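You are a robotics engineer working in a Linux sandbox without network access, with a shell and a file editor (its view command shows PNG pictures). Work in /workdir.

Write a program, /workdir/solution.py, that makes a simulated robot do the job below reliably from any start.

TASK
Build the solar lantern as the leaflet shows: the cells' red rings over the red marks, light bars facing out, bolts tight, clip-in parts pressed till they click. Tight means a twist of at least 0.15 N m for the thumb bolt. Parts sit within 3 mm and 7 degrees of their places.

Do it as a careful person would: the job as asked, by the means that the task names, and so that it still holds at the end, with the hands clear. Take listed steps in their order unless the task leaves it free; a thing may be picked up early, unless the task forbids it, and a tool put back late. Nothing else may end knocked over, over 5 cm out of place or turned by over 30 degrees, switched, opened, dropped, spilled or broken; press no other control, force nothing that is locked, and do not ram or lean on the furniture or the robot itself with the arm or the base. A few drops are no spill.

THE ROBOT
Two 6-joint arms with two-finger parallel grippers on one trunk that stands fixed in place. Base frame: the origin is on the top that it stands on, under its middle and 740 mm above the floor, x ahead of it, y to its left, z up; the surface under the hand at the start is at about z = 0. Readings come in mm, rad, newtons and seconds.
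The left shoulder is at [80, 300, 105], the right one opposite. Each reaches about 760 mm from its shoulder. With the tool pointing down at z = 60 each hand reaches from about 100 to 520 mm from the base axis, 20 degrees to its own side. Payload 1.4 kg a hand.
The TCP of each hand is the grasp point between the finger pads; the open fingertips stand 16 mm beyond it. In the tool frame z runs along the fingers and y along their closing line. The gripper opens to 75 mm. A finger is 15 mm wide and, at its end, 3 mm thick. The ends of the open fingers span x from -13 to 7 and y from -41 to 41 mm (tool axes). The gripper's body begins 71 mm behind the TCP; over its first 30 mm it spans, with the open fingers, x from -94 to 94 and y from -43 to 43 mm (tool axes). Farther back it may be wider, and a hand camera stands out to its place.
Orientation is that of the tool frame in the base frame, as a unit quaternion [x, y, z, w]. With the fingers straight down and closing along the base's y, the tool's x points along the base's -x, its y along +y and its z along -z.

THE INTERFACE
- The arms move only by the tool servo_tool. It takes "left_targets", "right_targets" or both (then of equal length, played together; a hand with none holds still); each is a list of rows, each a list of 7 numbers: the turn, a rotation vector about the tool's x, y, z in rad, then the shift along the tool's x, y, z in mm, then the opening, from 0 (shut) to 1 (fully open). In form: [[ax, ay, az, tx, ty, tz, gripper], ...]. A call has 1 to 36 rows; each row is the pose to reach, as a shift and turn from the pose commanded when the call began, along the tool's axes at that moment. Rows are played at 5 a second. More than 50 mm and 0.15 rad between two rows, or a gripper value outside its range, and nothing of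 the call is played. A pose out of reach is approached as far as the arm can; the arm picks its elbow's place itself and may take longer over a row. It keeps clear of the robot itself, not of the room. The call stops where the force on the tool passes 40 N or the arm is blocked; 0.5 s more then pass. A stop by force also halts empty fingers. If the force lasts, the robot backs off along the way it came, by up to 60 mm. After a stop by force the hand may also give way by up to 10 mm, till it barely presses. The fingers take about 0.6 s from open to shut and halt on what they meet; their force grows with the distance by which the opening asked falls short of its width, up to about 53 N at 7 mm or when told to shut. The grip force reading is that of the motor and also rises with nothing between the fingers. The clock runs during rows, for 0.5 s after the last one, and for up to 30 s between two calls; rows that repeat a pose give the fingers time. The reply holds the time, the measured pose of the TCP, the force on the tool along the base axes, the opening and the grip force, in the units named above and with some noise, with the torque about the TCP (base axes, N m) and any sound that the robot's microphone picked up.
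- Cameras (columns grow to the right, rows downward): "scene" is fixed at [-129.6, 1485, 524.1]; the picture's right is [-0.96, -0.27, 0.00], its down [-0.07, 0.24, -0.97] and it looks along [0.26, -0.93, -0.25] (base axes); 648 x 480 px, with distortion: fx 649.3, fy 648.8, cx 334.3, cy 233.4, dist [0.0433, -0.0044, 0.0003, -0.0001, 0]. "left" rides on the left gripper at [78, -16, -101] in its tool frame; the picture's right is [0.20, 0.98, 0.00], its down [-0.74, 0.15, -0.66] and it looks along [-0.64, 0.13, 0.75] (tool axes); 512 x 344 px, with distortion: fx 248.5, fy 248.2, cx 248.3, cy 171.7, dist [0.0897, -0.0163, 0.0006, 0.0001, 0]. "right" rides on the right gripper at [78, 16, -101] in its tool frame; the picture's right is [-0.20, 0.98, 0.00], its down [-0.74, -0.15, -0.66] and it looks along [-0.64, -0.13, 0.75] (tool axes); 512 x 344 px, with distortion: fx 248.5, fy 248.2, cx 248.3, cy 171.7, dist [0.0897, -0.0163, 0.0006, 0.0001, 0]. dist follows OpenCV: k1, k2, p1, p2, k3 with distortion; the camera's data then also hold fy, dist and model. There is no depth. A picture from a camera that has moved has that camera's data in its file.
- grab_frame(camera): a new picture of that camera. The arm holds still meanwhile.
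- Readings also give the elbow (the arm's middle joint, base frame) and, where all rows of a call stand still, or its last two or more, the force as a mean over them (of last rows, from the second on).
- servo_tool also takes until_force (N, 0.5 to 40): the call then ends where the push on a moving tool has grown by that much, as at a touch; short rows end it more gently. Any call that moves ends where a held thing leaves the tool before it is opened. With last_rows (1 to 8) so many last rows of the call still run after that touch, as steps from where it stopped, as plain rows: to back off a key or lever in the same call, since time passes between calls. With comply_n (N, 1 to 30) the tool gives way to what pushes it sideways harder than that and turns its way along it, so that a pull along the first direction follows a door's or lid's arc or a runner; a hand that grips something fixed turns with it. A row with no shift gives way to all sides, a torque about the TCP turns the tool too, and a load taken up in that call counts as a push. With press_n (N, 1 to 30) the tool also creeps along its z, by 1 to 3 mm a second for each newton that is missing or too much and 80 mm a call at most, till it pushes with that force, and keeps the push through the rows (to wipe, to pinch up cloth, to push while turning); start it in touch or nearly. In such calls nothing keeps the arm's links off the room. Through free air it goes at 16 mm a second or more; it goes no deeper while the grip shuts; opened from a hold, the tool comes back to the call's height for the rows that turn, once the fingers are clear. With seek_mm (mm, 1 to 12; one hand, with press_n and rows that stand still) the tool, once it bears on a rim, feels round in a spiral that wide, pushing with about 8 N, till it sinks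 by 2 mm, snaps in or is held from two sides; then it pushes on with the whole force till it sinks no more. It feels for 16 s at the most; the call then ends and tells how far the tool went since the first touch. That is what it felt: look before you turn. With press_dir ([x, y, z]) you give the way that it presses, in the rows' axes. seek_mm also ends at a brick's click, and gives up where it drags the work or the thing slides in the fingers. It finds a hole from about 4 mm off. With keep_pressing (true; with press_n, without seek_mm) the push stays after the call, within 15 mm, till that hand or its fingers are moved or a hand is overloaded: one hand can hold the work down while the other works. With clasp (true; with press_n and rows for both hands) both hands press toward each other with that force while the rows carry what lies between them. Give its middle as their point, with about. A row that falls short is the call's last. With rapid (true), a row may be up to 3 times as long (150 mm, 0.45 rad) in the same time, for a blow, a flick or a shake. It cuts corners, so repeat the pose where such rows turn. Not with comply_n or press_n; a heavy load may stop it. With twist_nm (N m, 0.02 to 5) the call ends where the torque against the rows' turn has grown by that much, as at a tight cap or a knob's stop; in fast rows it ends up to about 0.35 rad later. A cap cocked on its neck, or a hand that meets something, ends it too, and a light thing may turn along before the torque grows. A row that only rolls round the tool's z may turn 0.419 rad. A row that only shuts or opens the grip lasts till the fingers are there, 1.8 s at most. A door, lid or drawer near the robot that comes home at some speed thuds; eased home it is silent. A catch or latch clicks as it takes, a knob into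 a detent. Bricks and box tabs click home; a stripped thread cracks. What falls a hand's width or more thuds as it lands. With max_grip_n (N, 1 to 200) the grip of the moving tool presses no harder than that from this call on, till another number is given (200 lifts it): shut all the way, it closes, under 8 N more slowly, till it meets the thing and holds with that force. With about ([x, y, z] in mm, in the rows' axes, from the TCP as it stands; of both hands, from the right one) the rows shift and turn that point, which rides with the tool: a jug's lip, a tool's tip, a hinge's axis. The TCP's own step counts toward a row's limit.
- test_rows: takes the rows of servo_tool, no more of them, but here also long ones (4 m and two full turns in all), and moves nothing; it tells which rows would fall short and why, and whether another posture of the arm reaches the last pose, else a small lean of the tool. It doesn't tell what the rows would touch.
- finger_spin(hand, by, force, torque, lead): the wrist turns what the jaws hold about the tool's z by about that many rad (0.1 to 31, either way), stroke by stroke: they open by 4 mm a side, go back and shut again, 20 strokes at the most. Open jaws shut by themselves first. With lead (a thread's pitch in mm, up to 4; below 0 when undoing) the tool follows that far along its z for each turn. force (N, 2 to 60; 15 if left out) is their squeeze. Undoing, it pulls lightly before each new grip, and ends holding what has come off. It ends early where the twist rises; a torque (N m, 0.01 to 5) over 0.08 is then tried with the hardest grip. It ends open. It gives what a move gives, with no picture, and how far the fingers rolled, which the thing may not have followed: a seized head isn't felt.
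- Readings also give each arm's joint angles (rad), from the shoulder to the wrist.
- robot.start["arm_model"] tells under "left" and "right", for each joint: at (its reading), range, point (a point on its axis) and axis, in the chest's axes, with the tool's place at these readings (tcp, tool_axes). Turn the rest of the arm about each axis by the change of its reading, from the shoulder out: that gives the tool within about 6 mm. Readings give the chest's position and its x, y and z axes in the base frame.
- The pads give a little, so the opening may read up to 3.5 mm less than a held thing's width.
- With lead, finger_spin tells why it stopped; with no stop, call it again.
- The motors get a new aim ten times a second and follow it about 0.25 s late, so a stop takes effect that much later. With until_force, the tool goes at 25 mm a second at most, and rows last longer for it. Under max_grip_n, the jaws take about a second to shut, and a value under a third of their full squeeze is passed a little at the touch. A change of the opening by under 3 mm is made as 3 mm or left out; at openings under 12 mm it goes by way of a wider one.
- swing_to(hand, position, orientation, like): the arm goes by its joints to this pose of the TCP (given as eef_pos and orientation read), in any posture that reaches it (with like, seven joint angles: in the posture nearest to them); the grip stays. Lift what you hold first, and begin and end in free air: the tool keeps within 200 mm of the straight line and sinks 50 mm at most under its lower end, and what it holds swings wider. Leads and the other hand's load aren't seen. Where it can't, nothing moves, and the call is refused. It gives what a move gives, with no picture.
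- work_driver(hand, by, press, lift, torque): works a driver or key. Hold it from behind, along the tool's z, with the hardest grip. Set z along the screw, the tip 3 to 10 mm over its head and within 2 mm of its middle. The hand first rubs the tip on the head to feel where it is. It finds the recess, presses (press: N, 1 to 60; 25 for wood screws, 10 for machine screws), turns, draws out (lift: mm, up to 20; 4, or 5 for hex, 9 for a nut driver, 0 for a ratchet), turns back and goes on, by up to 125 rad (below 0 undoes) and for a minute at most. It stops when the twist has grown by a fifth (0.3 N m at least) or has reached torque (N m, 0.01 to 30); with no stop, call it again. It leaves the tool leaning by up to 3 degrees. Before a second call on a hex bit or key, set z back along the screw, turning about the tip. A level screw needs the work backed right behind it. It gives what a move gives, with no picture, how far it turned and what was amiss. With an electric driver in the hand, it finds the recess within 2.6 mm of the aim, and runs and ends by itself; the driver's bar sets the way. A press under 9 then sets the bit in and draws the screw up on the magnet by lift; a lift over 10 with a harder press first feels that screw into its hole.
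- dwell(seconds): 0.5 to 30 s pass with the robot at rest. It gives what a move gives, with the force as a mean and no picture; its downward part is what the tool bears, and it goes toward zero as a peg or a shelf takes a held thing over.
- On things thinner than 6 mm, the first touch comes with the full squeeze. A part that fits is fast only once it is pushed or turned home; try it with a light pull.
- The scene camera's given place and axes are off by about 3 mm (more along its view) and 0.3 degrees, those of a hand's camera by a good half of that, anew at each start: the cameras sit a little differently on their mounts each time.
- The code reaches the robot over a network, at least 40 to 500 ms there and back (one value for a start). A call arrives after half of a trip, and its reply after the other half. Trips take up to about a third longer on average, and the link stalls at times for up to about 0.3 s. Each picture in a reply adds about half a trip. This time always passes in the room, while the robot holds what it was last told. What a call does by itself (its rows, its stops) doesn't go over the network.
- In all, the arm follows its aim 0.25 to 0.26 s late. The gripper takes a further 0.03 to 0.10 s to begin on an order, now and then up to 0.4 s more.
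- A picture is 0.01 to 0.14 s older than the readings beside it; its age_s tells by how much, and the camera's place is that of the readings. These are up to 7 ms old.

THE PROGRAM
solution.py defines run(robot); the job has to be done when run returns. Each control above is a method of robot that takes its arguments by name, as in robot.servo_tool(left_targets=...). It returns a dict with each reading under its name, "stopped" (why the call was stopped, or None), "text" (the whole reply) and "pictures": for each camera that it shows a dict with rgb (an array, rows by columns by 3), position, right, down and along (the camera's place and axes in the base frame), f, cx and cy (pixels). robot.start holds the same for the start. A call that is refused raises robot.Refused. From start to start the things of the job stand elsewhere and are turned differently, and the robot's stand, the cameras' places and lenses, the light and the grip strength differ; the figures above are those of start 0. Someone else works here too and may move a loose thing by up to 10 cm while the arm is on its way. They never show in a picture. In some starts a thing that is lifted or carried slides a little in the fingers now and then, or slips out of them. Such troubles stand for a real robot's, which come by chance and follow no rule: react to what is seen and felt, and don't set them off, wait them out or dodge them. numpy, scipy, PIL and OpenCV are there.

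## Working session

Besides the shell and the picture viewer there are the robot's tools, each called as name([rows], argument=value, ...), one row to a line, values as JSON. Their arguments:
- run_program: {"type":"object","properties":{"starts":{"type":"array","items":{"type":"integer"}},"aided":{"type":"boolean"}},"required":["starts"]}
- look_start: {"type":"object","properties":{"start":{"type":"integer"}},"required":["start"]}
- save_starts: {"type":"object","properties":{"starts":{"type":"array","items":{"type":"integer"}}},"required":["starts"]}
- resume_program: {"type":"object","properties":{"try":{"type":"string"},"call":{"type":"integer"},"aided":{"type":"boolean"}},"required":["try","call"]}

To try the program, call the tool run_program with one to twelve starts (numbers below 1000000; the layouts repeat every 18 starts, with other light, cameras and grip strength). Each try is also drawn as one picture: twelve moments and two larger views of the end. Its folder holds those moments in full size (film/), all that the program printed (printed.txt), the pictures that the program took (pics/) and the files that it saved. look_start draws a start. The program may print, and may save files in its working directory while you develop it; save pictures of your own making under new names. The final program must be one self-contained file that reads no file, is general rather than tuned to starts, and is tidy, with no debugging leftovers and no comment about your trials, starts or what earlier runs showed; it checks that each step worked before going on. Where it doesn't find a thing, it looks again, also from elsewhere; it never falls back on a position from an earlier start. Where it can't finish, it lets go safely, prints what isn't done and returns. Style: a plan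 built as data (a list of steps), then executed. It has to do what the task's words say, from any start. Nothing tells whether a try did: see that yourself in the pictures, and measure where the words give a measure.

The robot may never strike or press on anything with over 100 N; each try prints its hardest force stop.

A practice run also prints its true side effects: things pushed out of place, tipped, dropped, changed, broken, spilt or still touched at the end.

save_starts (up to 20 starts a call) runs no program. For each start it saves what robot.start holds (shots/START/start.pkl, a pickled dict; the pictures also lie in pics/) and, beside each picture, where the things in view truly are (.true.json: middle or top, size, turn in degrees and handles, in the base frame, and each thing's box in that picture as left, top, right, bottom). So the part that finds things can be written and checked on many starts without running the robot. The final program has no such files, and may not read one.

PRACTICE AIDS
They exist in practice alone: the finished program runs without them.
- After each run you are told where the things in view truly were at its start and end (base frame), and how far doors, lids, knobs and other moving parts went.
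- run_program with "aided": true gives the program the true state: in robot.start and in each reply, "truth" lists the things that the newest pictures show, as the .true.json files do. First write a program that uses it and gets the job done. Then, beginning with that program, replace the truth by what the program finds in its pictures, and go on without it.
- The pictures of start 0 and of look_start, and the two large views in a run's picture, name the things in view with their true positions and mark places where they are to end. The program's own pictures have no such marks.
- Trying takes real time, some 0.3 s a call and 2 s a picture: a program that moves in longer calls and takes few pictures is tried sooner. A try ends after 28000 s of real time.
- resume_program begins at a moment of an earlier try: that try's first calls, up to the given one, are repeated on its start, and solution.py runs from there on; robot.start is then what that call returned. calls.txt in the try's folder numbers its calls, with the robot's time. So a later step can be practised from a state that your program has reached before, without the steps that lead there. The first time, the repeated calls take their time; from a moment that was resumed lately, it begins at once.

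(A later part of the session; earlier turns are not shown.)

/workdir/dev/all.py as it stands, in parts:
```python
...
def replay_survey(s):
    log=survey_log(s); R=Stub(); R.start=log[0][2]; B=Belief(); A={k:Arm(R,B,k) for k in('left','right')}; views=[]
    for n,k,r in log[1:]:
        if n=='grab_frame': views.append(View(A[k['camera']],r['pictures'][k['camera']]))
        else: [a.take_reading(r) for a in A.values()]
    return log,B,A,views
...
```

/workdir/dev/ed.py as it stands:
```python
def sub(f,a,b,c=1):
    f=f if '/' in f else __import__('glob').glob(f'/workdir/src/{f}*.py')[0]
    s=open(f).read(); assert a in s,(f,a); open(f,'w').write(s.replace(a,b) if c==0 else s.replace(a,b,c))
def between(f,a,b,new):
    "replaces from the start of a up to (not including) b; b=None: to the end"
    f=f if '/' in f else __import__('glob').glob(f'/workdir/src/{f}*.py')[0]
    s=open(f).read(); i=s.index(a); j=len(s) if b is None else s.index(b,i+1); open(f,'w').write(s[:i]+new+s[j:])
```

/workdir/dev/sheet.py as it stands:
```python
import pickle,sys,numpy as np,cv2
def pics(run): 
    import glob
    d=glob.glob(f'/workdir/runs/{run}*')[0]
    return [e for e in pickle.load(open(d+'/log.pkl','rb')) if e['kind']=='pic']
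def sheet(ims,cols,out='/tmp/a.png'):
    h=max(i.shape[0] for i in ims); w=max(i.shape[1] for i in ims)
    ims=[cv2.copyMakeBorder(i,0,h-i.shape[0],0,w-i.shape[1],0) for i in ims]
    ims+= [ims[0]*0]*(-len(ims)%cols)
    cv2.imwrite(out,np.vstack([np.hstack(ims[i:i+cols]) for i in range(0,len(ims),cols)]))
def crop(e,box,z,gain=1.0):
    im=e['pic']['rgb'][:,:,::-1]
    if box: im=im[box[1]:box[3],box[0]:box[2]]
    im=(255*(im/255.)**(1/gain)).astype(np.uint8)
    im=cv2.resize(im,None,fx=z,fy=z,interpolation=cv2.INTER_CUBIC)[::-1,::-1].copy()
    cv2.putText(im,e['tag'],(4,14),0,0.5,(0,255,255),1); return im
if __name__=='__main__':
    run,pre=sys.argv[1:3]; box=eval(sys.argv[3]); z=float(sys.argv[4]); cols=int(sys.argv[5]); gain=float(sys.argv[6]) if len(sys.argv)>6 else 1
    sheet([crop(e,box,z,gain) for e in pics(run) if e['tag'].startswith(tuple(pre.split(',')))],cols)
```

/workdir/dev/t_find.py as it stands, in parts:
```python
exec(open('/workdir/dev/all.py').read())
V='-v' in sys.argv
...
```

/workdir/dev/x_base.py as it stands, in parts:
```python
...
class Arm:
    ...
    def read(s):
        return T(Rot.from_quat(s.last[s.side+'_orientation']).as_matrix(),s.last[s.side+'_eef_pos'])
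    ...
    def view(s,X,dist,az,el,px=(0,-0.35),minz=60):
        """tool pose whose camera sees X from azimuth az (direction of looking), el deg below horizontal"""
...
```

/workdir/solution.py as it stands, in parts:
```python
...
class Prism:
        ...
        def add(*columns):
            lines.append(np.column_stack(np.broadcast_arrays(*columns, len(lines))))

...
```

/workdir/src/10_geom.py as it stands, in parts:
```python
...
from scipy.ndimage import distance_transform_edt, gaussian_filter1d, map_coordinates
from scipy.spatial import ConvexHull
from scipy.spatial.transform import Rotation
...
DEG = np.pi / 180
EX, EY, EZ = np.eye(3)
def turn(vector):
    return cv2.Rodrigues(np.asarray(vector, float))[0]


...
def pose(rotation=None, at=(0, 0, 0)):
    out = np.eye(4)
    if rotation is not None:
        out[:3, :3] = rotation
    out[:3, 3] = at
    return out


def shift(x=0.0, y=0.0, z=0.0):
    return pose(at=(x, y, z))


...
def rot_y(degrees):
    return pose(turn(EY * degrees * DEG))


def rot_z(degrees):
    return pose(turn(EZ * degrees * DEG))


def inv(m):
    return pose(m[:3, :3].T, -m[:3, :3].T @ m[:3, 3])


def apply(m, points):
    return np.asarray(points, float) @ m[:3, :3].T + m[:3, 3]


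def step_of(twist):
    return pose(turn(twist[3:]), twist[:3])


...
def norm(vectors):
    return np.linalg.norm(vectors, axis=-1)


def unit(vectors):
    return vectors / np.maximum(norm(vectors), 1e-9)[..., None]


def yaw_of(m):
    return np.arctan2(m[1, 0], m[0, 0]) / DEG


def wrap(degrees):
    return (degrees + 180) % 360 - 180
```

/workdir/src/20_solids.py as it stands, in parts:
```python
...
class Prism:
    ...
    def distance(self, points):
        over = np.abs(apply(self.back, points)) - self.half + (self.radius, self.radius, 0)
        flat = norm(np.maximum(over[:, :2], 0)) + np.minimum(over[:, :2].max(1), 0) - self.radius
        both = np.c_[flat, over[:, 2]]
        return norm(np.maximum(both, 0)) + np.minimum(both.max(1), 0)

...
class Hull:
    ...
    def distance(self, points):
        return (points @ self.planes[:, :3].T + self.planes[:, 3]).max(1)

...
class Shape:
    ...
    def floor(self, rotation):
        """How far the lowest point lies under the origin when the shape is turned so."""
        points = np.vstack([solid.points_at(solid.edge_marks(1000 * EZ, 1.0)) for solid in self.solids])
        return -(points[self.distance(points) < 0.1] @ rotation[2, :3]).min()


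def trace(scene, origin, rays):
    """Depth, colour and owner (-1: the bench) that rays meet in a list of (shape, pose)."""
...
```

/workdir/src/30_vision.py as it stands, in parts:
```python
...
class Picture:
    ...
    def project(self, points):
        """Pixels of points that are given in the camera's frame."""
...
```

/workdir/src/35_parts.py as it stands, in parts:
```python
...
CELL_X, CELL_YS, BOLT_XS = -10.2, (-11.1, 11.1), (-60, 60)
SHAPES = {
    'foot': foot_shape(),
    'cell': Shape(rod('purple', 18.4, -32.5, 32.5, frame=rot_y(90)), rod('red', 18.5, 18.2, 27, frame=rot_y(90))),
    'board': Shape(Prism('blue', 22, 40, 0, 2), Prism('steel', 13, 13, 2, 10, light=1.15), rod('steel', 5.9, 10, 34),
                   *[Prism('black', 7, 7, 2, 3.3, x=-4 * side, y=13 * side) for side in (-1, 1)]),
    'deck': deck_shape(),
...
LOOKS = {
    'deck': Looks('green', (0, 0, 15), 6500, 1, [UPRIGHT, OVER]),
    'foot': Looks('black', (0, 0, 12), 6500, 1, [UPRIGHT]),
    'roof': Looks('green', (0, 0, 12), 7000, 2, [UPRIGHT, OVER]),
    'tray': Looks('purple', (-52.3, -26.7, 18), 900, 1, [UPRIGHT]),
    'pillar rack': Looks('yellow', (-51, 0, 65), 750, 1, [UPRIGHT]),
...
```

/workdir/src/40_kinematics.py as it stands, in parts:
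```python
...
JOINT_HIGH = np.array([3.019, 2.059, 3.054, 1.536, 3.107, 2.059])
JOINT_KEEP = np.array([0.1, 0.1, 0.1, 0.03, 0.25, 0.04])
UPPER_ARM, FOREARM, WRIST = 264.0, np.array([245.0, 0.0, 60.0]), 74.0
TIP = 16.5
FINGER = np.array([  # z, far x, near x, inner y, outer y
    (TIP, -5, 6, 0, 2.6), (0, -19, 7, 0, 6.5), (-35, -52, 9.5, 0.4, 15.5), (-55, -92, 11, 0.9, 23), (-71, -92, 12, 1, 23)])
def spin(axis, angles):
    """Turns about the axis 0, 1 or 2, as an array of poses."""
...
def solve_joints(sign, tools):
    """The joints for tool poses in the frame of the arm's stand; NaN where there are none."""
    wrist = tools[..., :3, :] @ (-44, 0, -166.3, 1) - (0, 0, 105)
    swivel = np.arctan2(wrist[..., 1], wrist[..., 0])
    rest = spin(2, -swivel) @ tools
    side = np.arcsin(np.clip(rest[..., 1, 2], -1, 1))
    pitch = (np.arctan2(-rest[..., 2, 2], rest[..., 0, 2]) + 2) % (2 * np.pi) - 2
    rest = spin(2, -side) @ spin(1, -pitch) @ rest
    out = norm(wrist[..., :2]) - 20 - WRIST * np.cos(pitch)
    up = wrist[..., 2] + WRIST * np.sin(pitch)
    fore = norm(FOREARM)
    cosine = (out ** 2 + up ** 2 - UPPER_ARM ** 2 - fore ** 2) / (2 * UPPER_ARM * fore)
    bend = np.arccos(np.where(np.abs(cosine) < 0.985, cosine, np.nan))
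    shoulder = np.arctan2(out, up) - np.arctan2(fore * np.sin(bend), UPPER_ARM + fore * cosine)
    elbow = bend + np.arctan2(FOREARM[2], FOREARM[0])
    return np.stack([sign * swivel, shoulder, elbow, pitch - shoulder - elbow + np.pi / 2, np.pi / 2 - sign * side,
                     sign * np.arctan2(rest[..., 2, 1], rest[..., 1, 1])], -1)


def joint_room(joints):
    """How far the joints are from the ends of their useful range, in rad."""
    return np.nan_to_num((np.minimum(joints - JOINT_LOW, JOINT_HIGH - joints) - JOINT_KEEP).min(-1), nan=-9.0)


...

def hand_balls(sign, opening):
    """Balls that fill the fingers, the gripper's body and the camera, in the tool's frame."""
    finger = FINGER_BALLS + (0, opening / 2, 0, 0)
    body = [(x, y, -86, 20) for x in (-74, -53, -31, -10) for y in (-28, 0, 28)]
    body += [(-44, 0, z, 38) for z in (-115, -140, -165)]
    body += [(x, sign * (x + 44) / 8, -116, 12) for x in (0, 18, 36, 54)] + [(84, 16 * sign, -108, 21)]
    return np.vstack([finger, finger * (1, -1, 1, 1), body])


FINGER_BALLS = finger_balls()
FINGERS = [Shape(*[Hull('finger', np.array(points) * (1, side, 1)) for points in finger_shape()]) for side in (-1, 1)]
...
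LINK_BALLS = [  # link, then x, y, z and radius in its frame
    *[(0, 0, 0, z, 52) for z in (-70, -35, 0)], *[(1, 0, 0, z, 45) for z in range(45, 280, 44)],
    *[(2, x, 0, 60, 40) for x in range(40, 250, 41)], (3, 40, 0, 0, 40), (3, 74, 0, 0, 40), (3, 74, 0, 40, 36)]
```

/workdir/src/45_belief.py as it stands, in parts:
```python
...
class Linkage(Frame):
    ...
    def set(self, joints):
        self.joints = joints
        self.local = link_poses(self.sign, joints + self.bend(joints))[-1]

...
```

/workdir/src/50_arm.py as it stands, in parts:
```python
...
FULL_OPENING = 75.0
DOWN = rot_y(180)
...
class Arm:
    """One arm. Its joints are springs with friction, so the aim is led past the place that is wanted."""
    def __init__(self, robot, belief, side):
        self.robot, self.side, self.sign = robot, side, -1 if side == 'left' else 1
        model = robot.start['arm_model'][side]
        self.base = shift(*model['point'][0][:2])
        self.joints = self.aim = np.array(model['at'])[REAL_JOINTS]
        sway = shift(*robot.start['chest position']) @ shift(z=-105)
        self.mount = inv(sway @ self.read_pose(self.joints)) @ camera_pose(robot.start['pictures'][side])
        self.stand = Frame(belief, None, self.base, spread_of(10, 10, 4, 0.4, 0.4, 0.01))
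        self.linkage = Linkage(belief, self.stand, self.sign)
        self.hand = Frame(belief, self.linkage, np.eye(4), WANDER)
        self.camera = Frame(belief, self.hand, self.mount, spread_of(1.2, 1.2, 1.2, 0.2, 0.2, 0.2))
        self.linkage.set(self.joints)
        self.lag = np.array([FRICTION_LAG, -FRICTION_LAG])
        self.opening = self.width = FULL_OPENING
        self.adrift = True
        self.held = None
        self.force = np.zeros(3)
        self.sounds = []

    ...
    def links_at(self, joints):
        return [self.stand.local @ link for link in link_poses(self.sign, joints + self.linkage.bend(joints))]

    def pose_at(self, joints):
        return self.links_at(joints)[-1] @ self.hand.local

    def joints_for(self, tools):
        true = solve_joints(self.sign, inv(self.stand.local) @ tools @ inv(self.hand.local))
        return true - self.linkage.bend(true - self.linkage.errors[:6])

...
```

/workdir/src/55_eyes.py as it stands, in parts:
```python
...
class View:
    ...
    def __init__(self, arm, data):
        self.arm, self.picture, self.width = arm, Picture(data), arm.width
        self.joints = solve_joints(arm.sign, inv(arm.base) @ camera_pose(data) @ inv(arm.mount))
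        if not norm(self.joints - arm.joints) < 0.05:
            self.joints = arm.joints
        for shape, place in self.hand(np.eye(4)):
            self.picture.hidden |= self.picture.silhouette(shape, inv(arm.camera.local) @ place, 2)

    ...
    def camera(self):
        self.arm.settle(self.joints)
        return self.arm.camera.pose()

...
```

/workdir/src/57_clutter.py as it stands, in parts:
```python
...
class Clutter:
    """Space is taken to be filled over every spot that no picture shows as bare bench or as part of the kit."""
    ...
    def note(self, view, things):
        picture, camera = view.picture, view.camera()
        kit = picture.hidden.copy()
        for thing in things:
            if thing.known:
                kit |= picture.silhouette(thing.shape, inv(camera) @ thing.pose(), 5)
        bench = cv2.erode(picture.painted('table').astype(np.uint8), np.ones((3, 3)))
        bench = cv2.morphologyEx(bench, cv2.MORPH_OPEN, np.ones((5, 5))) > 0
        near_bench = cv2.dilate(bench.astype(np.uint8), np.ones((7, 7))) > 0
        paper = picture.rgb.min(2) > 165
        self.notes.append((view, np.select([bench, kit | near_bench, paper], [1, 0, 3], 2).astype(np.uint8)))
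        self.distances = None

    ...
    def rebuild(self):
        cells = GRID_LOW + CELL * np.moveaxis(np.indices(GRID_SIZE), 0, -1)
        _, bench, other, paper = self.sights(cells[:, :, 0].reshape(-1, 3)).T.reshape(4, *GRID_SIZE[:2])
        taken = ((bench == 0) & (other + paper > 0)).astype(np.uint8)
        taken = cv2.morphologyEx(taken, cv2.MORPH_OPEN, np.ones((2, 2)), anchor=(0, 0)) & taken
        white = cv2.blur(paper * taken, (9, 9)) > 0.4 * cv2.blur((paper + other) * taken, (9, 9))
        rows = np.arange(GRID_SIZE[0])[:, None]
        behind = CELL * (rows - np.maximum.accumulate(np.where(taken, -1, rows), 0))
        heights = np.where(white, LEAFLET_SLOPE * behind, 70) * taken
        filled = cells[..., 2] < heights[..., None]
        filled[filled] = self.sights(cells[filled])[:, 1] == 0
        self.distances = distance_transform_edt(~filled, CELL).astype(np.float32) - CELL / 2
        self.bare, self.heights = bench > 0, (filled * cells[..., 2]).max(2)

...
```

View /tmp/a.png

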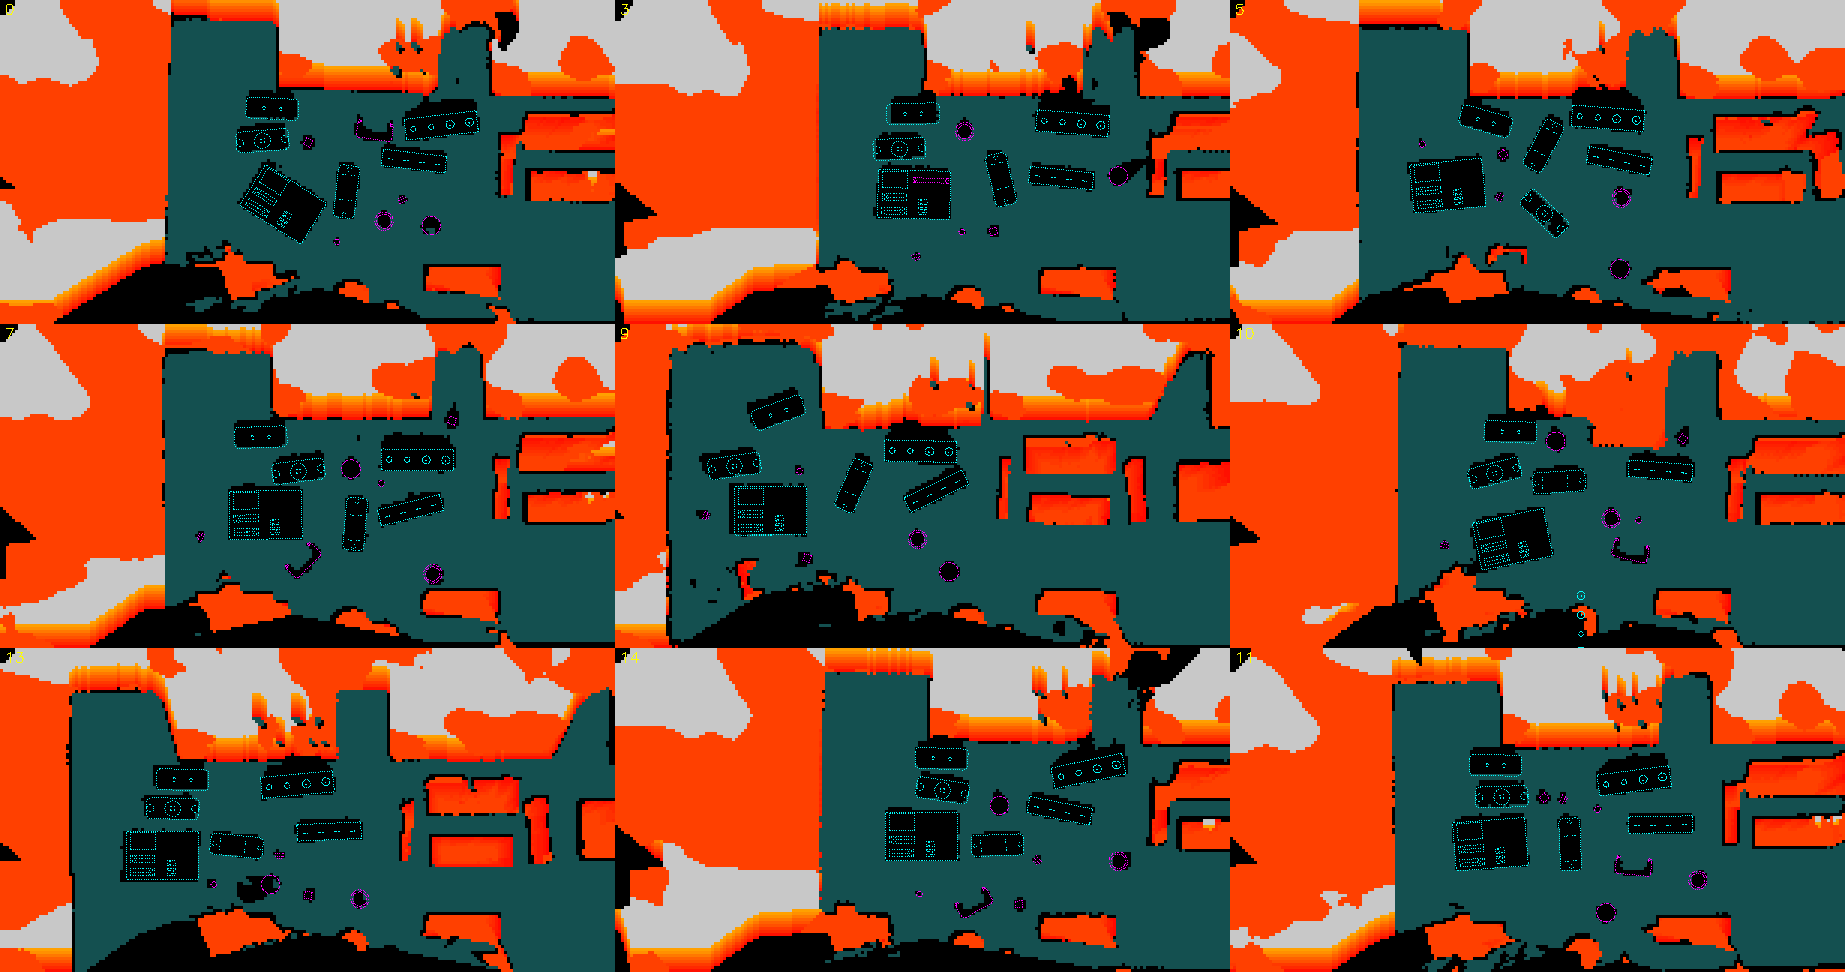

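```bash
cd /workdir && python3 - <<'E'
exec(open('/workdir/dev/ed.py').read())
sub('57',"""        bench = cv2.morphologyEx(bench, cv2.MORPH_OPEN, np.ones((5, 5))) > 0
""","""        _, patches, stats, _ = cv2.connectedComponentsWithStats(cv2.morphologyEx(bench, cv2.MORPH_OPEN, np.ones((5, 5))))
        bench = (patches > 0) & (stats[patches, cv2.CC_STAT_AREA] > 900)
""")
sub('57',"cv2.blur(paper * taken, (9, 9)) > 0.4 * cv2.blur((paper + other) * taken, (9, 9))","cv2.blur(paper * taken, (21, 15)) > 0.25 * cv2.blur((paper + other) * taken, (21, 15))\n        white &= cv2.erode(cv2.dilate(cv2.erode(taken, np.ones((15, 15))), np.ones((27, 27))), np.ones((3, 3))) > 0")
sub('57',"        kit = picture.hidden.copy()\n","""        kit = picture.hidden.astype(np.uint8)
        for ball in view.other_arm:
            ahead = apply(inv(camera), ball[:3])
            if ahead[2] > 0.4 * norm(ahead):
                size = 1.1 * ball[3] * picture.focal[0] * norm(ahead) / ahead[2] ** 2
                cv2.circle(kit, tuple(picture.project(ahead).astype(int).tolist()), int(size), 1, -1)
        kit = kit > 0
""")
sub('55',"        self.arm, self.picture, self.width = arm, Picture(data), arm.width\n","        self.arm, self.picture, self.width = arm, Picture(data), arm.width\n        self.other_arm = arm.other.balls(arm.other.joints, arm.other.width)\n")
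sub('50',"        self.held = None\n","        self.held = self.other = None\n")
sub('50',"    def joints_for(self, tools):","""    def link_balls(self, joints):
        links = self.links_at(joints)
        return np.concatenate([carried(links[link], [ball]) for link, *ball in LINK_BALLS], -2)

    def balls(self, joints, opening):
        return np.concatenate([self.link_balls(joints), carried(self.pose_at(joints), hand_balls(self.sign, opening))], -2)

    def joints_for(self, tools):""")
sub('10',"def step_of(twist):","""def carried(poses, balls):
    \"\"\"Balls (x, y, z, radius) as each of the poses carries them.\"\"\"
    balls = np.asarray(balls, float)
    points = balls[..., :3] @ np.swapaxes(poses[..., :3, :3], -1, -2) + poses[..., None, :3, 3]
    return np.concatenate([points, np.broadcast_to(balls[..., 3:], points.shape[:-1] + (1,))], -1)


def step_of(twist):""")
sub('40',"JOINT_KEEP = np.array([0.1, 0.1, 0.1, 0.03, 0.25, 0.04])","JOINT_KEEP = np.array([0.1, 0.1, 0.42, 0.03, 0.25, 0.04])")
sub('40',"np.abs(cosine) < 0.985","np.abs(cosine) < 0.995")
sub('dev/all.py',"A={k:Arm(R,B,k) for k in('left','right')}; views=[]","A={k:Arm(R,B,k) for k in('left','right')}; views=[]; A['left'].other,A['right'].other=A['right'],A['left']")
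E
cat > src/60_room.py <<'E'
# ---------------------------------------------------------------- room to move

FAR = 20.0
TRUNK = np.array([(0, 0, z, 58) for z in range(0, 500, 40)], float)
STAND_BALLS = sum(link < 1 for link, *_ in LINK_BALLS)
UPPER_BALLS = sum(link < 2 for link, *_ in LINK_BALLS)


def ball_gaps(some, others):
    """The least gap between two sets of balls."""
    a, b = some[..., :3], others[..., :3]
    squares = (a ** 2).sum(-1)[..., None] + (b ** 2).sum(-1)[..., None, :] - 2 * a @ np.swapaxes(b, -1, -2)
    return (np.sqrt(np.maximum(squares, 0)) - some[..., 3:] - others[..., None, :, 3]).min((-1, -2))


def skin_balls(shape, place):
    return np.c_[apply(place, shape.skin), np.zeros(len(shape.skin))]


class Room:
    """The bench, the clutter and a list of (shape, pose); it tells how far an arm is from them, up to FAR."""

    def __init__(self, clutter, scene):
        self.clutter, self.scene = clutter, scene

    def gaps(self, balls):
        points, radii = balls[..., :3].reshape(-1, 3), balls[..., 3].ravel()
        gaps = np.minimum(np.minimum(points[:, 2], self.clutter.distance(points)) - radii, FAR)
        low, high = (points - radii[:, None]).min(0) - FAR, (points + radii[:, None]).max(0) + FAR
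        for shape, place in self.scene:
            middle = apply(place, shape.middle)
            if (middle + shape.reach < low).any() or (middle - shape.reach > high).any():
                continue
            local = apply(inv(place), points)
            over = np.maximum(np.maximum(shape.low - local, local - shape.high), 0)
            rows = np.flatnonzero(np.einsum('pk,pk->p', over, over) < np.maximum(gaps + radii, 1e-3) ** 2)
            if len(rows):
                gaps[rows] = np.minimum(gaps[rows], shape.distance(local[rows]) - radii[rows])
        return gaps.reshape(balls.shape[:-1]).min(-1)

    def arm_gaps(self, arm, joints, opening, load=None):
        """For rows of joint readings; the load is a set of balls in the tool's frame."""
        hand = hand_balls(arm.sign, opening)
        if load is not None:
            hand = np.concatenate([hand, np.broadcast_to(load, hand.shape[:-2] + load.shape)], -2)
        links, hand = arm.link_balls(joints), carried(arm.pose_at(joints), hand)
        moving = np.concatenate([links[:, UPPER_BALLS - 2:], hand], 1)
        own = np.minimum(ball_gaps(hand[:, ::-3], links[:, :UPPER_BALLS]), ball_gaps(moving[:, ::-3], TRUNK))
        return np.minimum(self.gaps(moving), own - 10)


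def arms_apart(arm, joints, opening, load=None):
    """How far an arm would be from the other one, as that stands now."""
    def coarse(each, balls, extra):
        fingers = len(LINK_BALLS) + 2 * len(FINGER_BALLS)
        rows = np.r_[:len(LINK_BALLS), len(LINK_BALLS):fingers:5, fingers:balls.shape[-2]]
        return balls[..., rows, :] if extra is None else np.concatenate([balls[..., rows, :], extra], -2)

    other = arm.other
    own = coarse(arm, arm.balls(joints, opening), None if load is None else carried(arm.pose_at(joints), load[::4]))
    held = skin_balls(other.held.shape, other.held.pose())[::4] if other.held else None
    return ball_gaps(own, coarse(other, other.balls(other.joints, other.width), held))


SWEEP = np.array([450, 500, 380, 300, 240, 130])  # about how far the hand's parts go for a rad of each joint


def posture(arm, swivel, radius, height, lean, roll):
    return arm.joints_for(arm.base @ rot_z(swivel) @ shift(radius, 0, height) @ rot_y(-lean) @ rot_z(roll) @ DOWN)


def waypoints(arm, start, end):
    """Postures by way of which an arm may get round things: its two ends raised, and high ones between."""
    points = []
    for joints in (start, end):
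        tool = arm.pose_at(joints)
        points += [joints - (0, 0.1 * k, 0.04 * k, 0, 0, 0) for k in (1, 2, 4)]
        points += [arm.joints_for(shift(z=rise) @ tool) for rise in (30, 70)]
        points += [arm.joints_for(tool @ shift(z=-back)) for back in (30, 70)]
        for radius, height, lean in ((230, 170, 10), (260, 240, 30), (330, 320, 50)):
            high = posture(arm, arm.sign * joints[0] / DEG, radius, height, lean, 0)
            points += [np.r_[joints[0], high[1:5], other[5]] for other in (start, end)]
    points += [(start + end) / 2 - (0, 0.15 * k, 0.05 * k, 0, 0, 0) for k in (1, 2, 3)]
    return [joints for joints in points if joint_room(joints) > 0]


def find_route(room, arm, end, opening, load=None):
    """Corners in joint space from where an arm is to the end, clear of all; None if there are none."""
    def gaps(rows):
        return np.minimum(room.arm_gaps(arm, rows, opening, load), arms_apart(arm, rows, opening, load) - 25)

    nodes = np.array([arm.joints, end] + waypoints(arm, arm.joints, end))
    at_nodes = gaps(nodes)
    lengths = norm((nodes[:, None] - nodes) * SWEEP)
    for margin in (16.0, 9.0, 4.0):
        costs = lengths + 60
        blocked = np.r_[False, False, at_nodes[2:] < np.minimum(margin, at_nodes[:2].min() + 0.1 * lengths[2:, :2].min(1))]
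        costs[blocked] = costs[:, blocked] = np.inf
        clear = set()
        for _ in range(70):
            before = dijkstra(costs, indices=0, return_predecessors=True)[1]
            if before[1] < 0:
                break
            chain = [1]
            while chain[0]:
                chain.insert(0, before[chain[0]])
            for a, b in zip(chain, chain[1:]):
                if (a, b) in clear:
                    continue
                rows = np.linspace(nodes[a], nodes[b], 3 + int(lengths[a, b] / 18))
                allowed = at_nodes[:2] - 2 + 0.1 * norm((rows[:, None] - nodes[:2]) * SWEEP)
                if (gaps(rows) < np.minimum(allowed.min(1), margin)).any():
                    costs[a, b] = costs[b, a] = np.inf
                    break
                clear.add((a, b))
            else:
                return list(nodes[chain])
    return None


@functools.cache
def some_postures(sign):
    """A fixed cloud of joint readings with the hand looking down or outward."""
    swivel, radius, height, lean, side, roll = np.random.default_rng(0).uniform(
        (-110, 110, 50, -15, -35, -112), (110, 560, 400, 85, 35, 112), (90000, 6)).T
    tools = spin(2, swivel * DEG) @ spin(1, -lean * DEG) @ spin(0, side * DEG) @ spin(2, roll * DEG) @ DOWN
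    tools[:, :3, 3] = np.c_[radius * np.cos(swivel * DEG), radius * np.sin(swivel * DEG), height]
    joints = solve_joints(sign, tools)
    return joints[joint_room(joints) > 0.03]


def viewpoints(room, arm, points, span=190, pitch=40, unlike=()):
    """Joint readings from which an arm's camera sees some points well, the best first.

    It should look down on them by about pitch degrees, and from another side than the cameras that are unlike."""
    joints = some_postures(arm.sign)
    middle = points.mean(0)
    joints = joints[np.abs(wrap(arm.sign * joints[:, 0] / DEG - yaw_of(pose(np.outer(middle - arm.base[:3, 3], EX))))) < 70]
    cameras = arm.pose_at(joints) @ arm.camera.local
    ahead = (middle - cameras[:, None, :3, 3]) @ cameras[:, :3, :3]
    rows = np.flatnonzero((ahead[:, 0, 2] > 0.75 * norm(ahead[:, 0])) & (norm(ahead[:, 0]) < 2.4 * span))
    joints, eyes = joints[rows], cameras[rows, :3, 3]
    ahead = (points - eyes[:, None]) @ cameras[rows, :3, :3]
    x, y = np.moveaxis(ahead[..., :2] / np.maximum(ahead[..., 2:], 1), -1, 0)
    shown = (np.abs(x) < 0.88) & (np.abs(y) < 0.6) & (np.abs(x) > 0.55 * (y + 0.24))
    toward = unit(eyes - middle)
    costs = (6 * (1 - shown.mean(1)) + 3 * np.abs(np.log(norm(eyes - middle) / span))
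             + ((np.arcsin(toward[:, 2]) / DEG - pitch) / 22) ** 2 + norm((joints - arm.joints) * SWEEP) / 900)
    for eye in unlike:
        costs += 3 * (toward @ unit(eye - middle)) ** 4
    rows = np.argsort(costs)[:400]
    for batch in np.array_split(rows, 4) if len(rows) > 4 else ():
        batch = batch[(room.arm_gaps(arm, joints[batch], arm.opening) > 17)
                      & (arms_apart(arm, joints[batch], arm.opening) > 60)][:40]
        others = arm.other.balls(arm.other.joints, arm.other.width)
        for k in batch:
            rays, ranges = unit(points - eyes[k]), norm(points - eyes[k])
            along = np.clip(rays @ (others[:, :3] - eyes[k]).T, 0, ranges[:, None])
            hidden = (norm(eyes[k] + along[..., None] * rays[:, None] - others[:, :3]) < others[:, 3]).any(1)
            hidden |= trace(room.scene, eyes[k], rays)[0] < ranges - 12
            costs[k] += 6 * (hidden & shown[k]).mean()
        yield from joints[batch[np.argsort(costs[batch])][:4]]
E
cat > src/65_grasps.py <<'E'
# ---------------------------------------------------------------- where and how a part is gripped

Pinch = namedtuple('Pinch', 'at axis width cost', defaults=(0.0,))
PINCHES = {
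    'foot': [Pinch((x, 0, 7), EY, 56, abs(x) / 20) for x in (-30, 0, 30)],
    'cell': [Pinch((0, 0, 3.5), EX, 65), Pinch((0, 0, 0), EY, 18.4, 2)],
    'board': [Pinch((0, 0, 6), EX, 13), Pinch((0, 0, 6), EY, 13, 0.5)],
    'deck': [Pinch((x, 0, 11), EY, 56, abs(x) / 12) for x in (-25, 0, 25)],
    'stopper': [Pinch((0, 0, 10), EY, 20), Pinch((0, 0, 10), EX, 12)],
    'knob': [Pinch((0, 0, 9), EY, 15.4)],
    'core': [Pinch((0, 0, z), EY, 29.4) for z in (20, 29)],
    'bar': [Pinch((0, 0, z), axis, width, (47 - z) / 25) for z in (30, 39, 47) for axis, width in ((EX, 12), (EY, 3))],
    'globe': [Pinch((0, 0, z), EY, 49.2) for z in (42, 60)],
    'disc': [Pinch((0, 0, 13), EY, 49)],
    'pillar': [Pinch((0, 0, z), EY, 14) for z in (45, 60, 75)],
    'roof': [Pinch((x, 0, 8), EY, 56, abs(x) / 12) for x in (-25, 0, 25)],
    'bolt': [Pinch((0, 0, 134), EY, 21.3)] + [Pinch((0, 0, z), EY, 4.9, 1.5) for z in (60, 85, 110)],
    'panel': [Pinch((0, 0, 2), EY, 44), Pinch((0, 0, 2), EX, 66, 1)],
    'handle': [Pinch((0, 0, 35), EZ, 9.5), Pinch((0, 0, 35), EY, 12.2)]
              + [Pinch((x, 0, 18), EX, 11.4, 2) for x in (-41.5, 41.5)],
}
PAD = np.array([(x, 0, z) for z in np.arange(-12.5, TIP, 1.5) for x in np.arange(-19, 7, 1.5)
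                if x > np.interp(-z, -FINGER[:, 0], FINGER[:, 1])])
Grasps = namedtuple('Grasps', 'tool at width back cost')
Option = namedtuple('Option', 'cost tool opening extra')
Move = namedtuple('Move', 'cost arm hold width back pick place')


def twins_of(kind):
    """The turns that leave a part as it is."""
    return spin(2, np.arange(0, 360, 360 / (LOOKS[kind].turns or 24)) * DEG)


@functools.cache
def grasps_of(kind):
    """Tool poses in a part's frame. Each has the place and width of its grip, and how far to back off to be clear."""
    shape, found = SHAPES[kind], []
    for pinch, angle, reach in itertools.product(PINCHES[kind], range(0, 360, 6), (1.5, 4, 7, 11, 16)):
        across = EZ if pinch.axis[2] == 0 else EY
        along = -turn(pinch.axis * angle * DEG) @ across
        for way in (1, -1) if LOOKS[kind].turns % 2 else (1,):
            tool = pose(np.c_[np.cross(way * pinch.axis, along), way * pinch.axis, along], pinch.at - along * (TIP - reach))
            balls = carried(tool, hand_balls(1, pinch.width + 4))
            if (shape.distance(balls[:, :3]) - balls[:, 3] < np.where(balls[:, 3] > 11.5, 4, 0.7)).any():
                continue
            sides = [shape.distance(apply(tool, PAD + side * EY * (pinch.width / 2 - 0.7))) < 0 for side in (-1, 1)]
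            touched = PAD[sides[0] & sides[1]]
            if len(touched) < 6:
                continue
            local = apply(inv(tool), shape.skin)
            between = local[(np.abs(local[:, 1]) < pinch.width / 2 + 8) & (np.abs(local[:, 0] + 5) < 22), 2]
            back = TIP + 14 - max(np.r_[between, TIP - reach].min(), -35)
            cost = pinch.cost + 9 / np.sqrt(touched.var(0).sum()) + 1.5 / min(reach, 7) + 0.5 * (1 + along[2])
            found.append((tool, pinch.at, pinch.width, back, cost))
    return Grasps(*map(np.array, zip(*found)))


def reach_costs(arm, *stages):
    """The cost of an arm's passing through tool poses; infinite where it cannot."""
    room = np.min([joint_room(arm.joints_for(tools)) for tools in np.broadcast_arrays(*stages)], 0)
    return np.where(room > 0.005, 0.03 / (np.abs(room) + 0.012), np.inf)


def gap_costs(gaps, least):
    return np.where(gaps > least, 2.5 / (np.maximum(gaps - least, 0) + 1), np.inf)


def raised(tools, heights):
    out = tools + np.zeros(np.shape(heights) + (1, 1))
    out[..., 2, 3] += heights
    return out


def backed(tools, lengths):
    out = tools.copy()
    out[..., :3, 3] -= tools[..., :3, 2] * np.asarray(lengths)[..., None]
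    return out


class Pick:
    """The ways of taking a part from where it lies. Extra is the skew of the fingers against its faces."""

    def __init__(self, room, kind, place, lift):
        self.room, self.lift = Room(room.clutter, room.scene + [(SHAPES[kind], place)]), lift
        self.without = room
        self.twins = place @ twins_of(kind)
        self.extras = np.array([0, 8, -8, 16, -16] if LOOKS[kind].turns else [0])

    def survey(self, arm, grasps):
        """Tool poses and their costs without regard to collisions, by grasp, twin and extra."""
        pivots = np.array([shift(*apply(inv(tool), at)) for tool, at in zip(grasps.tool, grasps.at)])[:, None]
        skewed = grasps.tool[:, None] @ pivots @ spin(0, self.extras * DEG) @ np.linalg.inv(pivots)
        tools = self.twins[:, None] @ skewed[:, None]
        costs = np.full(tools.shape[:3], np.inf)
        rows = (tools[..., 2, 2] < 0.2) & (tools[..., 2, 3] > 3)
        backs = np.broadcast_to(grasps.back[:, None, None], rows.shape)[rows]
        costs[rows] = reach_costs(arm, tools[rows], backed(tools[rows], backs), raised(tools[rows], self.lift))
        return tools, costs + np.abs(self.extras) / 3 + 0.5 * (1 + tools[..., 2, 2])

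    def check(self, arm, tools, widths, backs, _):
        """The costs of collisions and the openings to use."""
        costs, openings = np.full(len(tools), np.inf), widths.copy()
        for slack, price in ((18, 0), (11, 0.5), (6, 2)):
            rows = np.flatnonzero(costs > price + 0.8)
            wide = np.minimum(widths[rows] + slack, FULL_OPENING)
            trial = price + gap_costs(self.room.arm_gaps(arm, arm.joints_for(tools[rows]), wide), 0.8) if len(rows) else 0
            better = trial < costs[rows]
            costs[rows], openings[rows] = np.minimum(trial, costs[rows]), np.where(better, wide, openings[rows])
        for share in (0.5, 1):
            for room, stage, wide in ((self.room, backed(tools, share * backs), openings),
                                      (self.without, raised(tools, share * self.lift), widths)):
                rows = np.flatnonzero(np.isfinite(costs))
                if len(rows):
                    costs[rows] += 0.4 * gap_costs(room.arm_gaps(arm, arm.joints_for(stage[rows]), wide[rows]), 0.8)
        return costs, openings


class Place:
    """The ways of lowering a part to one of some goals. Extra is the height over the goal at which it is let go."""

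    def __init__(self, room, kind, goals, hover, drop):
        self.room, self.hover, self.kind = room, hover, kind
        self.twins = (np.array(goals)[:, None] @ twins_of(kind)).reshape(-1, 4, 4)
        self.extras = np.unique(np.linspace(0, drop, 4))

    def survey(self, arm, grasps):
        seated = self.twins @ grasps.tool[:, None]
        tools = raised(seated[:, :, None], self.extras)
        costs = np.full(tools.shape[:3], np.inf)
        rows = (seated[..., 2, 2] < 0.2) & (seated[..., 2, 3] > -self.extras[-1])
        backs = np.broadcast_to(grasps.back[:, None], rows.shape)[rows]
        lowest = tools[rows][:, len(self.extras) // 2]
        costs[rows] = reach_costs(arm, raised(seated[rows], self.hover), lowest, backed(lowest, backs))[:, None]
        return tools, costs + 2 * self.extras / max(self.extras[-1], 1) + 0.5 * (1 + tools[..., 2, 2])

    def check(self, arm, tools, widths, backs, extras):
        costs, openings = np.full(len(tools), np.inf), widths.copy()
        widest = np.maximum(widths, 22 * (self.kind == 'bolt'))
        for slack, price in ((12, 0), (6, 0.5), (3.5, 1.5)):
            rows = np.flatnonzero(costs > price + 0.8)
            wide = np.minimum(widest[rows] + slack, FULL_OPENING)
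            trial = price + gap_costs(self.room.arm_gaps(arm, arm.joints_for(tools[rows]), wide), 0.5) if len(rows) else 0
            better = trial < costs[rows]
            costs[rows], openings[rows] = np.minimum(trial, costs[rows]), np.where(better, wide, openings[rows])
        for share in (0.5, 1):
            for stage, wide in ((backed(tools, share * backs), openings), (raised(tools, share * (self.hover - extras)), widths)):
                rows = np.flatnonzero(np.isfinite(costs))
                if len(rows):
                    joints = np.nan_to_num(arm.joints_for(stage[rows]))
                    costs[rows] += 0.4 * gap_costs(self.room.arm_gaps(arm, joints, wide[rows]), 0.5)
        return costs, openings


def best_options(end, arm, grasps, rows, tools, costs, most=12):
    """For each of some grasps, its best way at one end of a move."""
    flat = costs[rows].reshape(len(rows), -1)
    chosen = [(k, column) for k, line in enumerate(flat)
              for column in spread_over(np.argsort(line)[:np.isfinite(line).sum()], most)]
    which, columns = np.array(chosen).T
    tools = tools[rows].reshape(len(rows), -1, 4, 4)[which, columns]
    extras = end.extras[columns % len(end.extras)]
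    more, openings = end.check(arm, tools, grasps.width[rows][which], grasps.back[rows][which], extras)
    options = [Option(*values) for values in zip(flat[which, columns] + more, tools, openings, extras)]
    return [min((option for option, owner in zip(options, which) if owner == k), key=lambda option: option.cost)
            for k in range(len(rows))]


def spread_over(values, most):
    return values[np.unique(np.linspace(0, len(values) - 1, most).astype(int))]


def plan_move(arms, grasps, pick, place, limit=np.inf):
    """The cheapest way for an arm to take a part and to put it down; either end may be None."""
    best = None
    for arm in arms:
        surveys = [end and end.survey(arm, grasps) for end in (pick, place)]
        bounds = grasps.cost + sum(survey[1].min((1, 2)) + 0.5 for survey in surveys if survey)
        order = np.argsort(bounds)
        for first in range(0, len(order), 16):
            rows = order[first:first + 16]
            rows = rows[bounds[rows] < limit - 0.3]
            if not len(rows):
                break
            totals, ends = grasps.cost[rows], []
            for end, survey in zip((pick, place), surveys):
                options = np.full(len(rows), None)
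                open_rows = np.flatnonzero(totals < limit)
                if end and len(open_rows):
                    for k, option in zip(open_rows, best_options(end, arm, grasps, rows[open_rows], *survey)):
                        options[k] = option
                        totals[k] += option.cost
                ends.append(options)
            k = np.argmin(totals)
            if totals[k] < limit:
                limit, row = totals[k], rows[k]
                best = Move(limit, arm, grasps.tool[row], grasps.width[row], grasps.back[row], ends[0][k], ends[1][k])
    return best
E
python3 - <<'E'
exec(open('/workdir/dev/ed.py').read())
between('40','def hand_balls','FINGER_BALLS =','''def hand_balls(sign, opening):
    """Balls that fill the fingers, the gripper's body and the camera, in the tool's frame; for one opening or many."""
    body = [(x, y, -86, 20) for x in (-74, -53, -31, -10) for y in (-28, 0, 28)]
    body += [(-44, 0, z, 38) for z in (-115, -140, -165)]
    body += [(x, sign * (x + 44) / 8, -116, 12) for x in (0, 18, 36, 54)] + [(84, 16 * sign, -108, 21)]
    finger = FINGER_BALLS + np.asarray(opening)[..., None, None] * (0, 0.5, 0, 0)
    return np.concatenate([finger, finger * (1, -1, 1, 1), np.broadcast_to(body, finger.shape[:-2] + (len(body), 4))], -2)


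''')
sub('10',"from scipy.spatial import","from scipy.sparse.csgraph import dijkstra\nfrom scipy.spatial import")
E
cat > src/80_plan.py <<'E'
# ---------------------------------------------------------------- the plan

# seat: the part's pose in the foot's frame. entry: the height over the seat at which it first meets what takes it.
# drop: how far over the seat it may be let go. press: the push that sends it home, in N.
Step = namedtuple('Step', 'name kind host seat entry drop press')
PLAN = [
    Step('first cell', 'cell', 'foot', shift(CELL_X, CELL_YS[0], 14.7), 9, 3, 0),
    Step('second cell', 'cell', 'foot', shift(CELL_X, CELL_YS[1], 14.7), 9, 3, 0),
    Step('dimmer board', 'board', 'foot', shift(38, 0, 12.2), 3, 1, 0),
    Step('deck', 'deck', 'foot', shift(0, 0, 15), 31, 0, 0),
    Step('port stopper', 'stopper', 'deck', shift(-38, 0, 29.6), 5.8, 3, 0),
    Step('dimmer knob', 'knob', 'deck', shift(38, 0, 35.6), 10.5, 3, 0),
    Step('lamp core', 'core', 'deck', shift(0, 0, 39.7), 14.3, 0, 0),
    *[Step(f'light bar {k + 1}', 'bar', 'lamp core', rot_z(90 * k) @ shift(0, -11.05, 41.7), 36, 24, 0) for k in range(4)],
    Step('globe', 'globe', 'deck', shift(0, 0, 35.4), 58.3, 0, 0),
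    Step('mirror disc', 'disc', 'globe', shift(0, 0, 100.4), 9, 0, 0),
    *[Step(f'pillar {k + 1}', 'pillar', 'deck', shift(x, 0, 35.4), 7.7, 0, 0) for k, x in enumerate(BOLT_XS)],
    Step('roof', 'roof', 'deck', shift(0, 0, 117.5), 6, 0, 0),
    *[Step(f'thumb bolt {k + 1}', 'bolt', 'roof', shift(x, 0, 12), 121.5, 75, 0) for k, x in enumerate(BOLT_XS)],
    Step('solar panel', 'panel', 'roof', shift(0, 0, 131.9), 1.6, 3, 0),
    Step('handle', 'handle', 'roof', shift(0, 0, 133.5), 7.6, 3, 0),
]
E
(python3 dev/t_find.py 0 1 2 3 4 5 6 7 8 > /tmp/f1.txt 2>&1 &  python3 dev/t_find.py 9 10 11 12 13 14 15 16 17 > /tmp/f2.txt 2>&1; wait); grep -c MISS /tmp/f1.txt /tmp/f2.txt
cat > dev/t_plan.py <<'E'
exec(open('/workdir/dev/all.py').read())
def world(s):
    B,A,views,things=pickle.load(open(f'/tmp/w{s}.pkl','rb')); C=Clutter()
    for v in views: C.note(v,things)
    return B,A,views,things,C
def lift_of(t):
    return 25+(max(0,t.parent.shape.high[2]-(t.local[2,3]-t.shape.floor(t.local))) if t.parent else 0)
def desc(m):
    f=lambda T:f'{np.degrees(np.arccos(-T[2,2])):.0f}'
    return f"{m.arm.side[0]} c{m.cost:.1f} w{m.width:.0f} lean {f(m.pick.tool)}/{f(m.place.tool)} skew {m.pick.extra} drop {m.place.extra:.0f} open {m.pick.opening:.0f}/{m.place.opening:.0f} pc {m.pick.cost:.1f}/{m.place.cost:.1f}"
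def trial(s,site,W,V=True,kinds=None):
    B,A,views,things,C=W; foot=things[1]; loose=[t for t in things if t.known and t is not foot]; built=[(foot.shape,site)]; out=[]
    for st in PLAN:
        t0=time.time(); best=None; cands=[t for t in loose if t.kind==st.kind]
        for t in cands[:1] if kinds is None or st.kind in kinds else []:
            room=Room(C,built+[(o.shape,o.pose()) for o in loose if o is not t])
            m=plan_move(A.values(),grasps_of(st.kind),Pick(room,st.kind,t.pose(),lift_of(t)),Place(room,st.kind,[site@st.seat],st.entry+12,st.drop))
            out.append((st.kind,m))
            if V: print(f'  {st.name:14s}',desc(m) if m else 'NONE',f'{time.time()-t0:.1f}s',flush=True)
        if cands: loose.remove(cands[0])
        built=built+[(SHAPES[st.kind],site@st.seat)]
    return out
if __name__=='__main__':
    t0=time.time(); print({k:len(grasps_of(k).cost) for k in PINCHES},time.time()-t0,len(FINGER_BALLS))
    s=int(sys.argv[1]); W=world(s); trial(s,shift(float(sys.argv[2]),float(sys.argv[3]))@rot_z(float(sys.argv[4])),W)
E
python3 dev/t_plan.py 0 282 0 0
```

```text
/tmp/f1.txt:1
/tmp/f2.txt:3
{'foot': 1532, 'cell': 1200, 'board': 8, 'deck': 1508, 'stopper': 600, 'knob': 300, 'core': 600, 'bar': 3600, 'globe': 596, 'disc': 300, 'pillar': 877, 'roof': 772, 'bolt': 777, 'panel': 600, 'handle': 550} 18.34332251548767 103
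  first cell     l c10.4 w18 lean 0/0 skew 0 drop 3 open 36/30 pc 1.5/4.0 0.9s
  second cell    l c5.6 w65 lean 0/0 skew 0 drop 0 open 75/75 pc 0.9/1.6 0.7s
  dimmer board   l c6.4 w13 lean 0/0 skew 0 drop 0 open 31/19 pc 0.8/2.3 0.1s
  deck           l c3.0 w56 lean 0/0 skew 0 drop 0 open 74/68 pc 1.0/0.7 0.3s
  port stopper   NONE 0.4s
  dimmer knob    r c4.7 w15 lean 0/0 skew 0 drop 0 open 33/27 pc 0.8/0.9 2.3s
  lamp core      l c2.3 w29 lean 12/12 skew 0 drop 0 open 47/41 pc 0.6/0.5 0.4s
  light bar 1    l c3.9 w3 lean 30/30 skew 0 drop 8 open 21/15 pc 0.7/1.4 1.5s
  light bar 2    r c10.9 w12 lean 14/12 skew -8 drop 24 open 23/24 pc 4.6/4.3 0.3s
  light bar 3    r c4.4 w3 lean 42/42 skew 0 drop 0 open 21/15 pc 0.7/1.2 2.9s
  light bar 4    r c4.7 w3 lean 18/18 skew 0 drop 16 open 21/15 pc 0.6/2.0 2.6s
  globe          l c2.3 w49 lean 30/30 skew 0 drop 0 open 67/61 pc 0.6/0.5 0.4s
  mirror disc    r c4.0 w49 lean 12/12 skew 0 drop 0 open 67/61 pc 0.6/0.8 0.8s
  pillar 1       l c2.5 w14 lean 42/42 skew 0 drop 0 open 32/26 pc 0.8/0.6 0.5s
  pillar 2       r c2.6 w14 lean 30/30 skew 0 drop 0 open 32/26 pc 0.9/0.5 0.7s
  roof           l c3.8 w56 lean 24/24 skew 0 drop 0 open 74/68 pc 1.5/0.8 0.3s
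  thumb bolt 1   r c4.2 w21 lean 36/36 skew 0 drop 0 open 39/34 pc 0.7/1.0 0.6s
  thumb bolt 2   r c4.2 w21 lean 42/42 skew 0 drop 0 open 39/34 pc 0.7/1.0 0.6s
  solar panel    l c8.4 w44 lean 18/18 skew 0 drop 3 open 62/56 pc 0.7/4.7 1.6s
  handle         r c6.2 w10 lean 0/90 skew 0 drop 0 open 28/22 pc 1.7/2.2 0.4s
```

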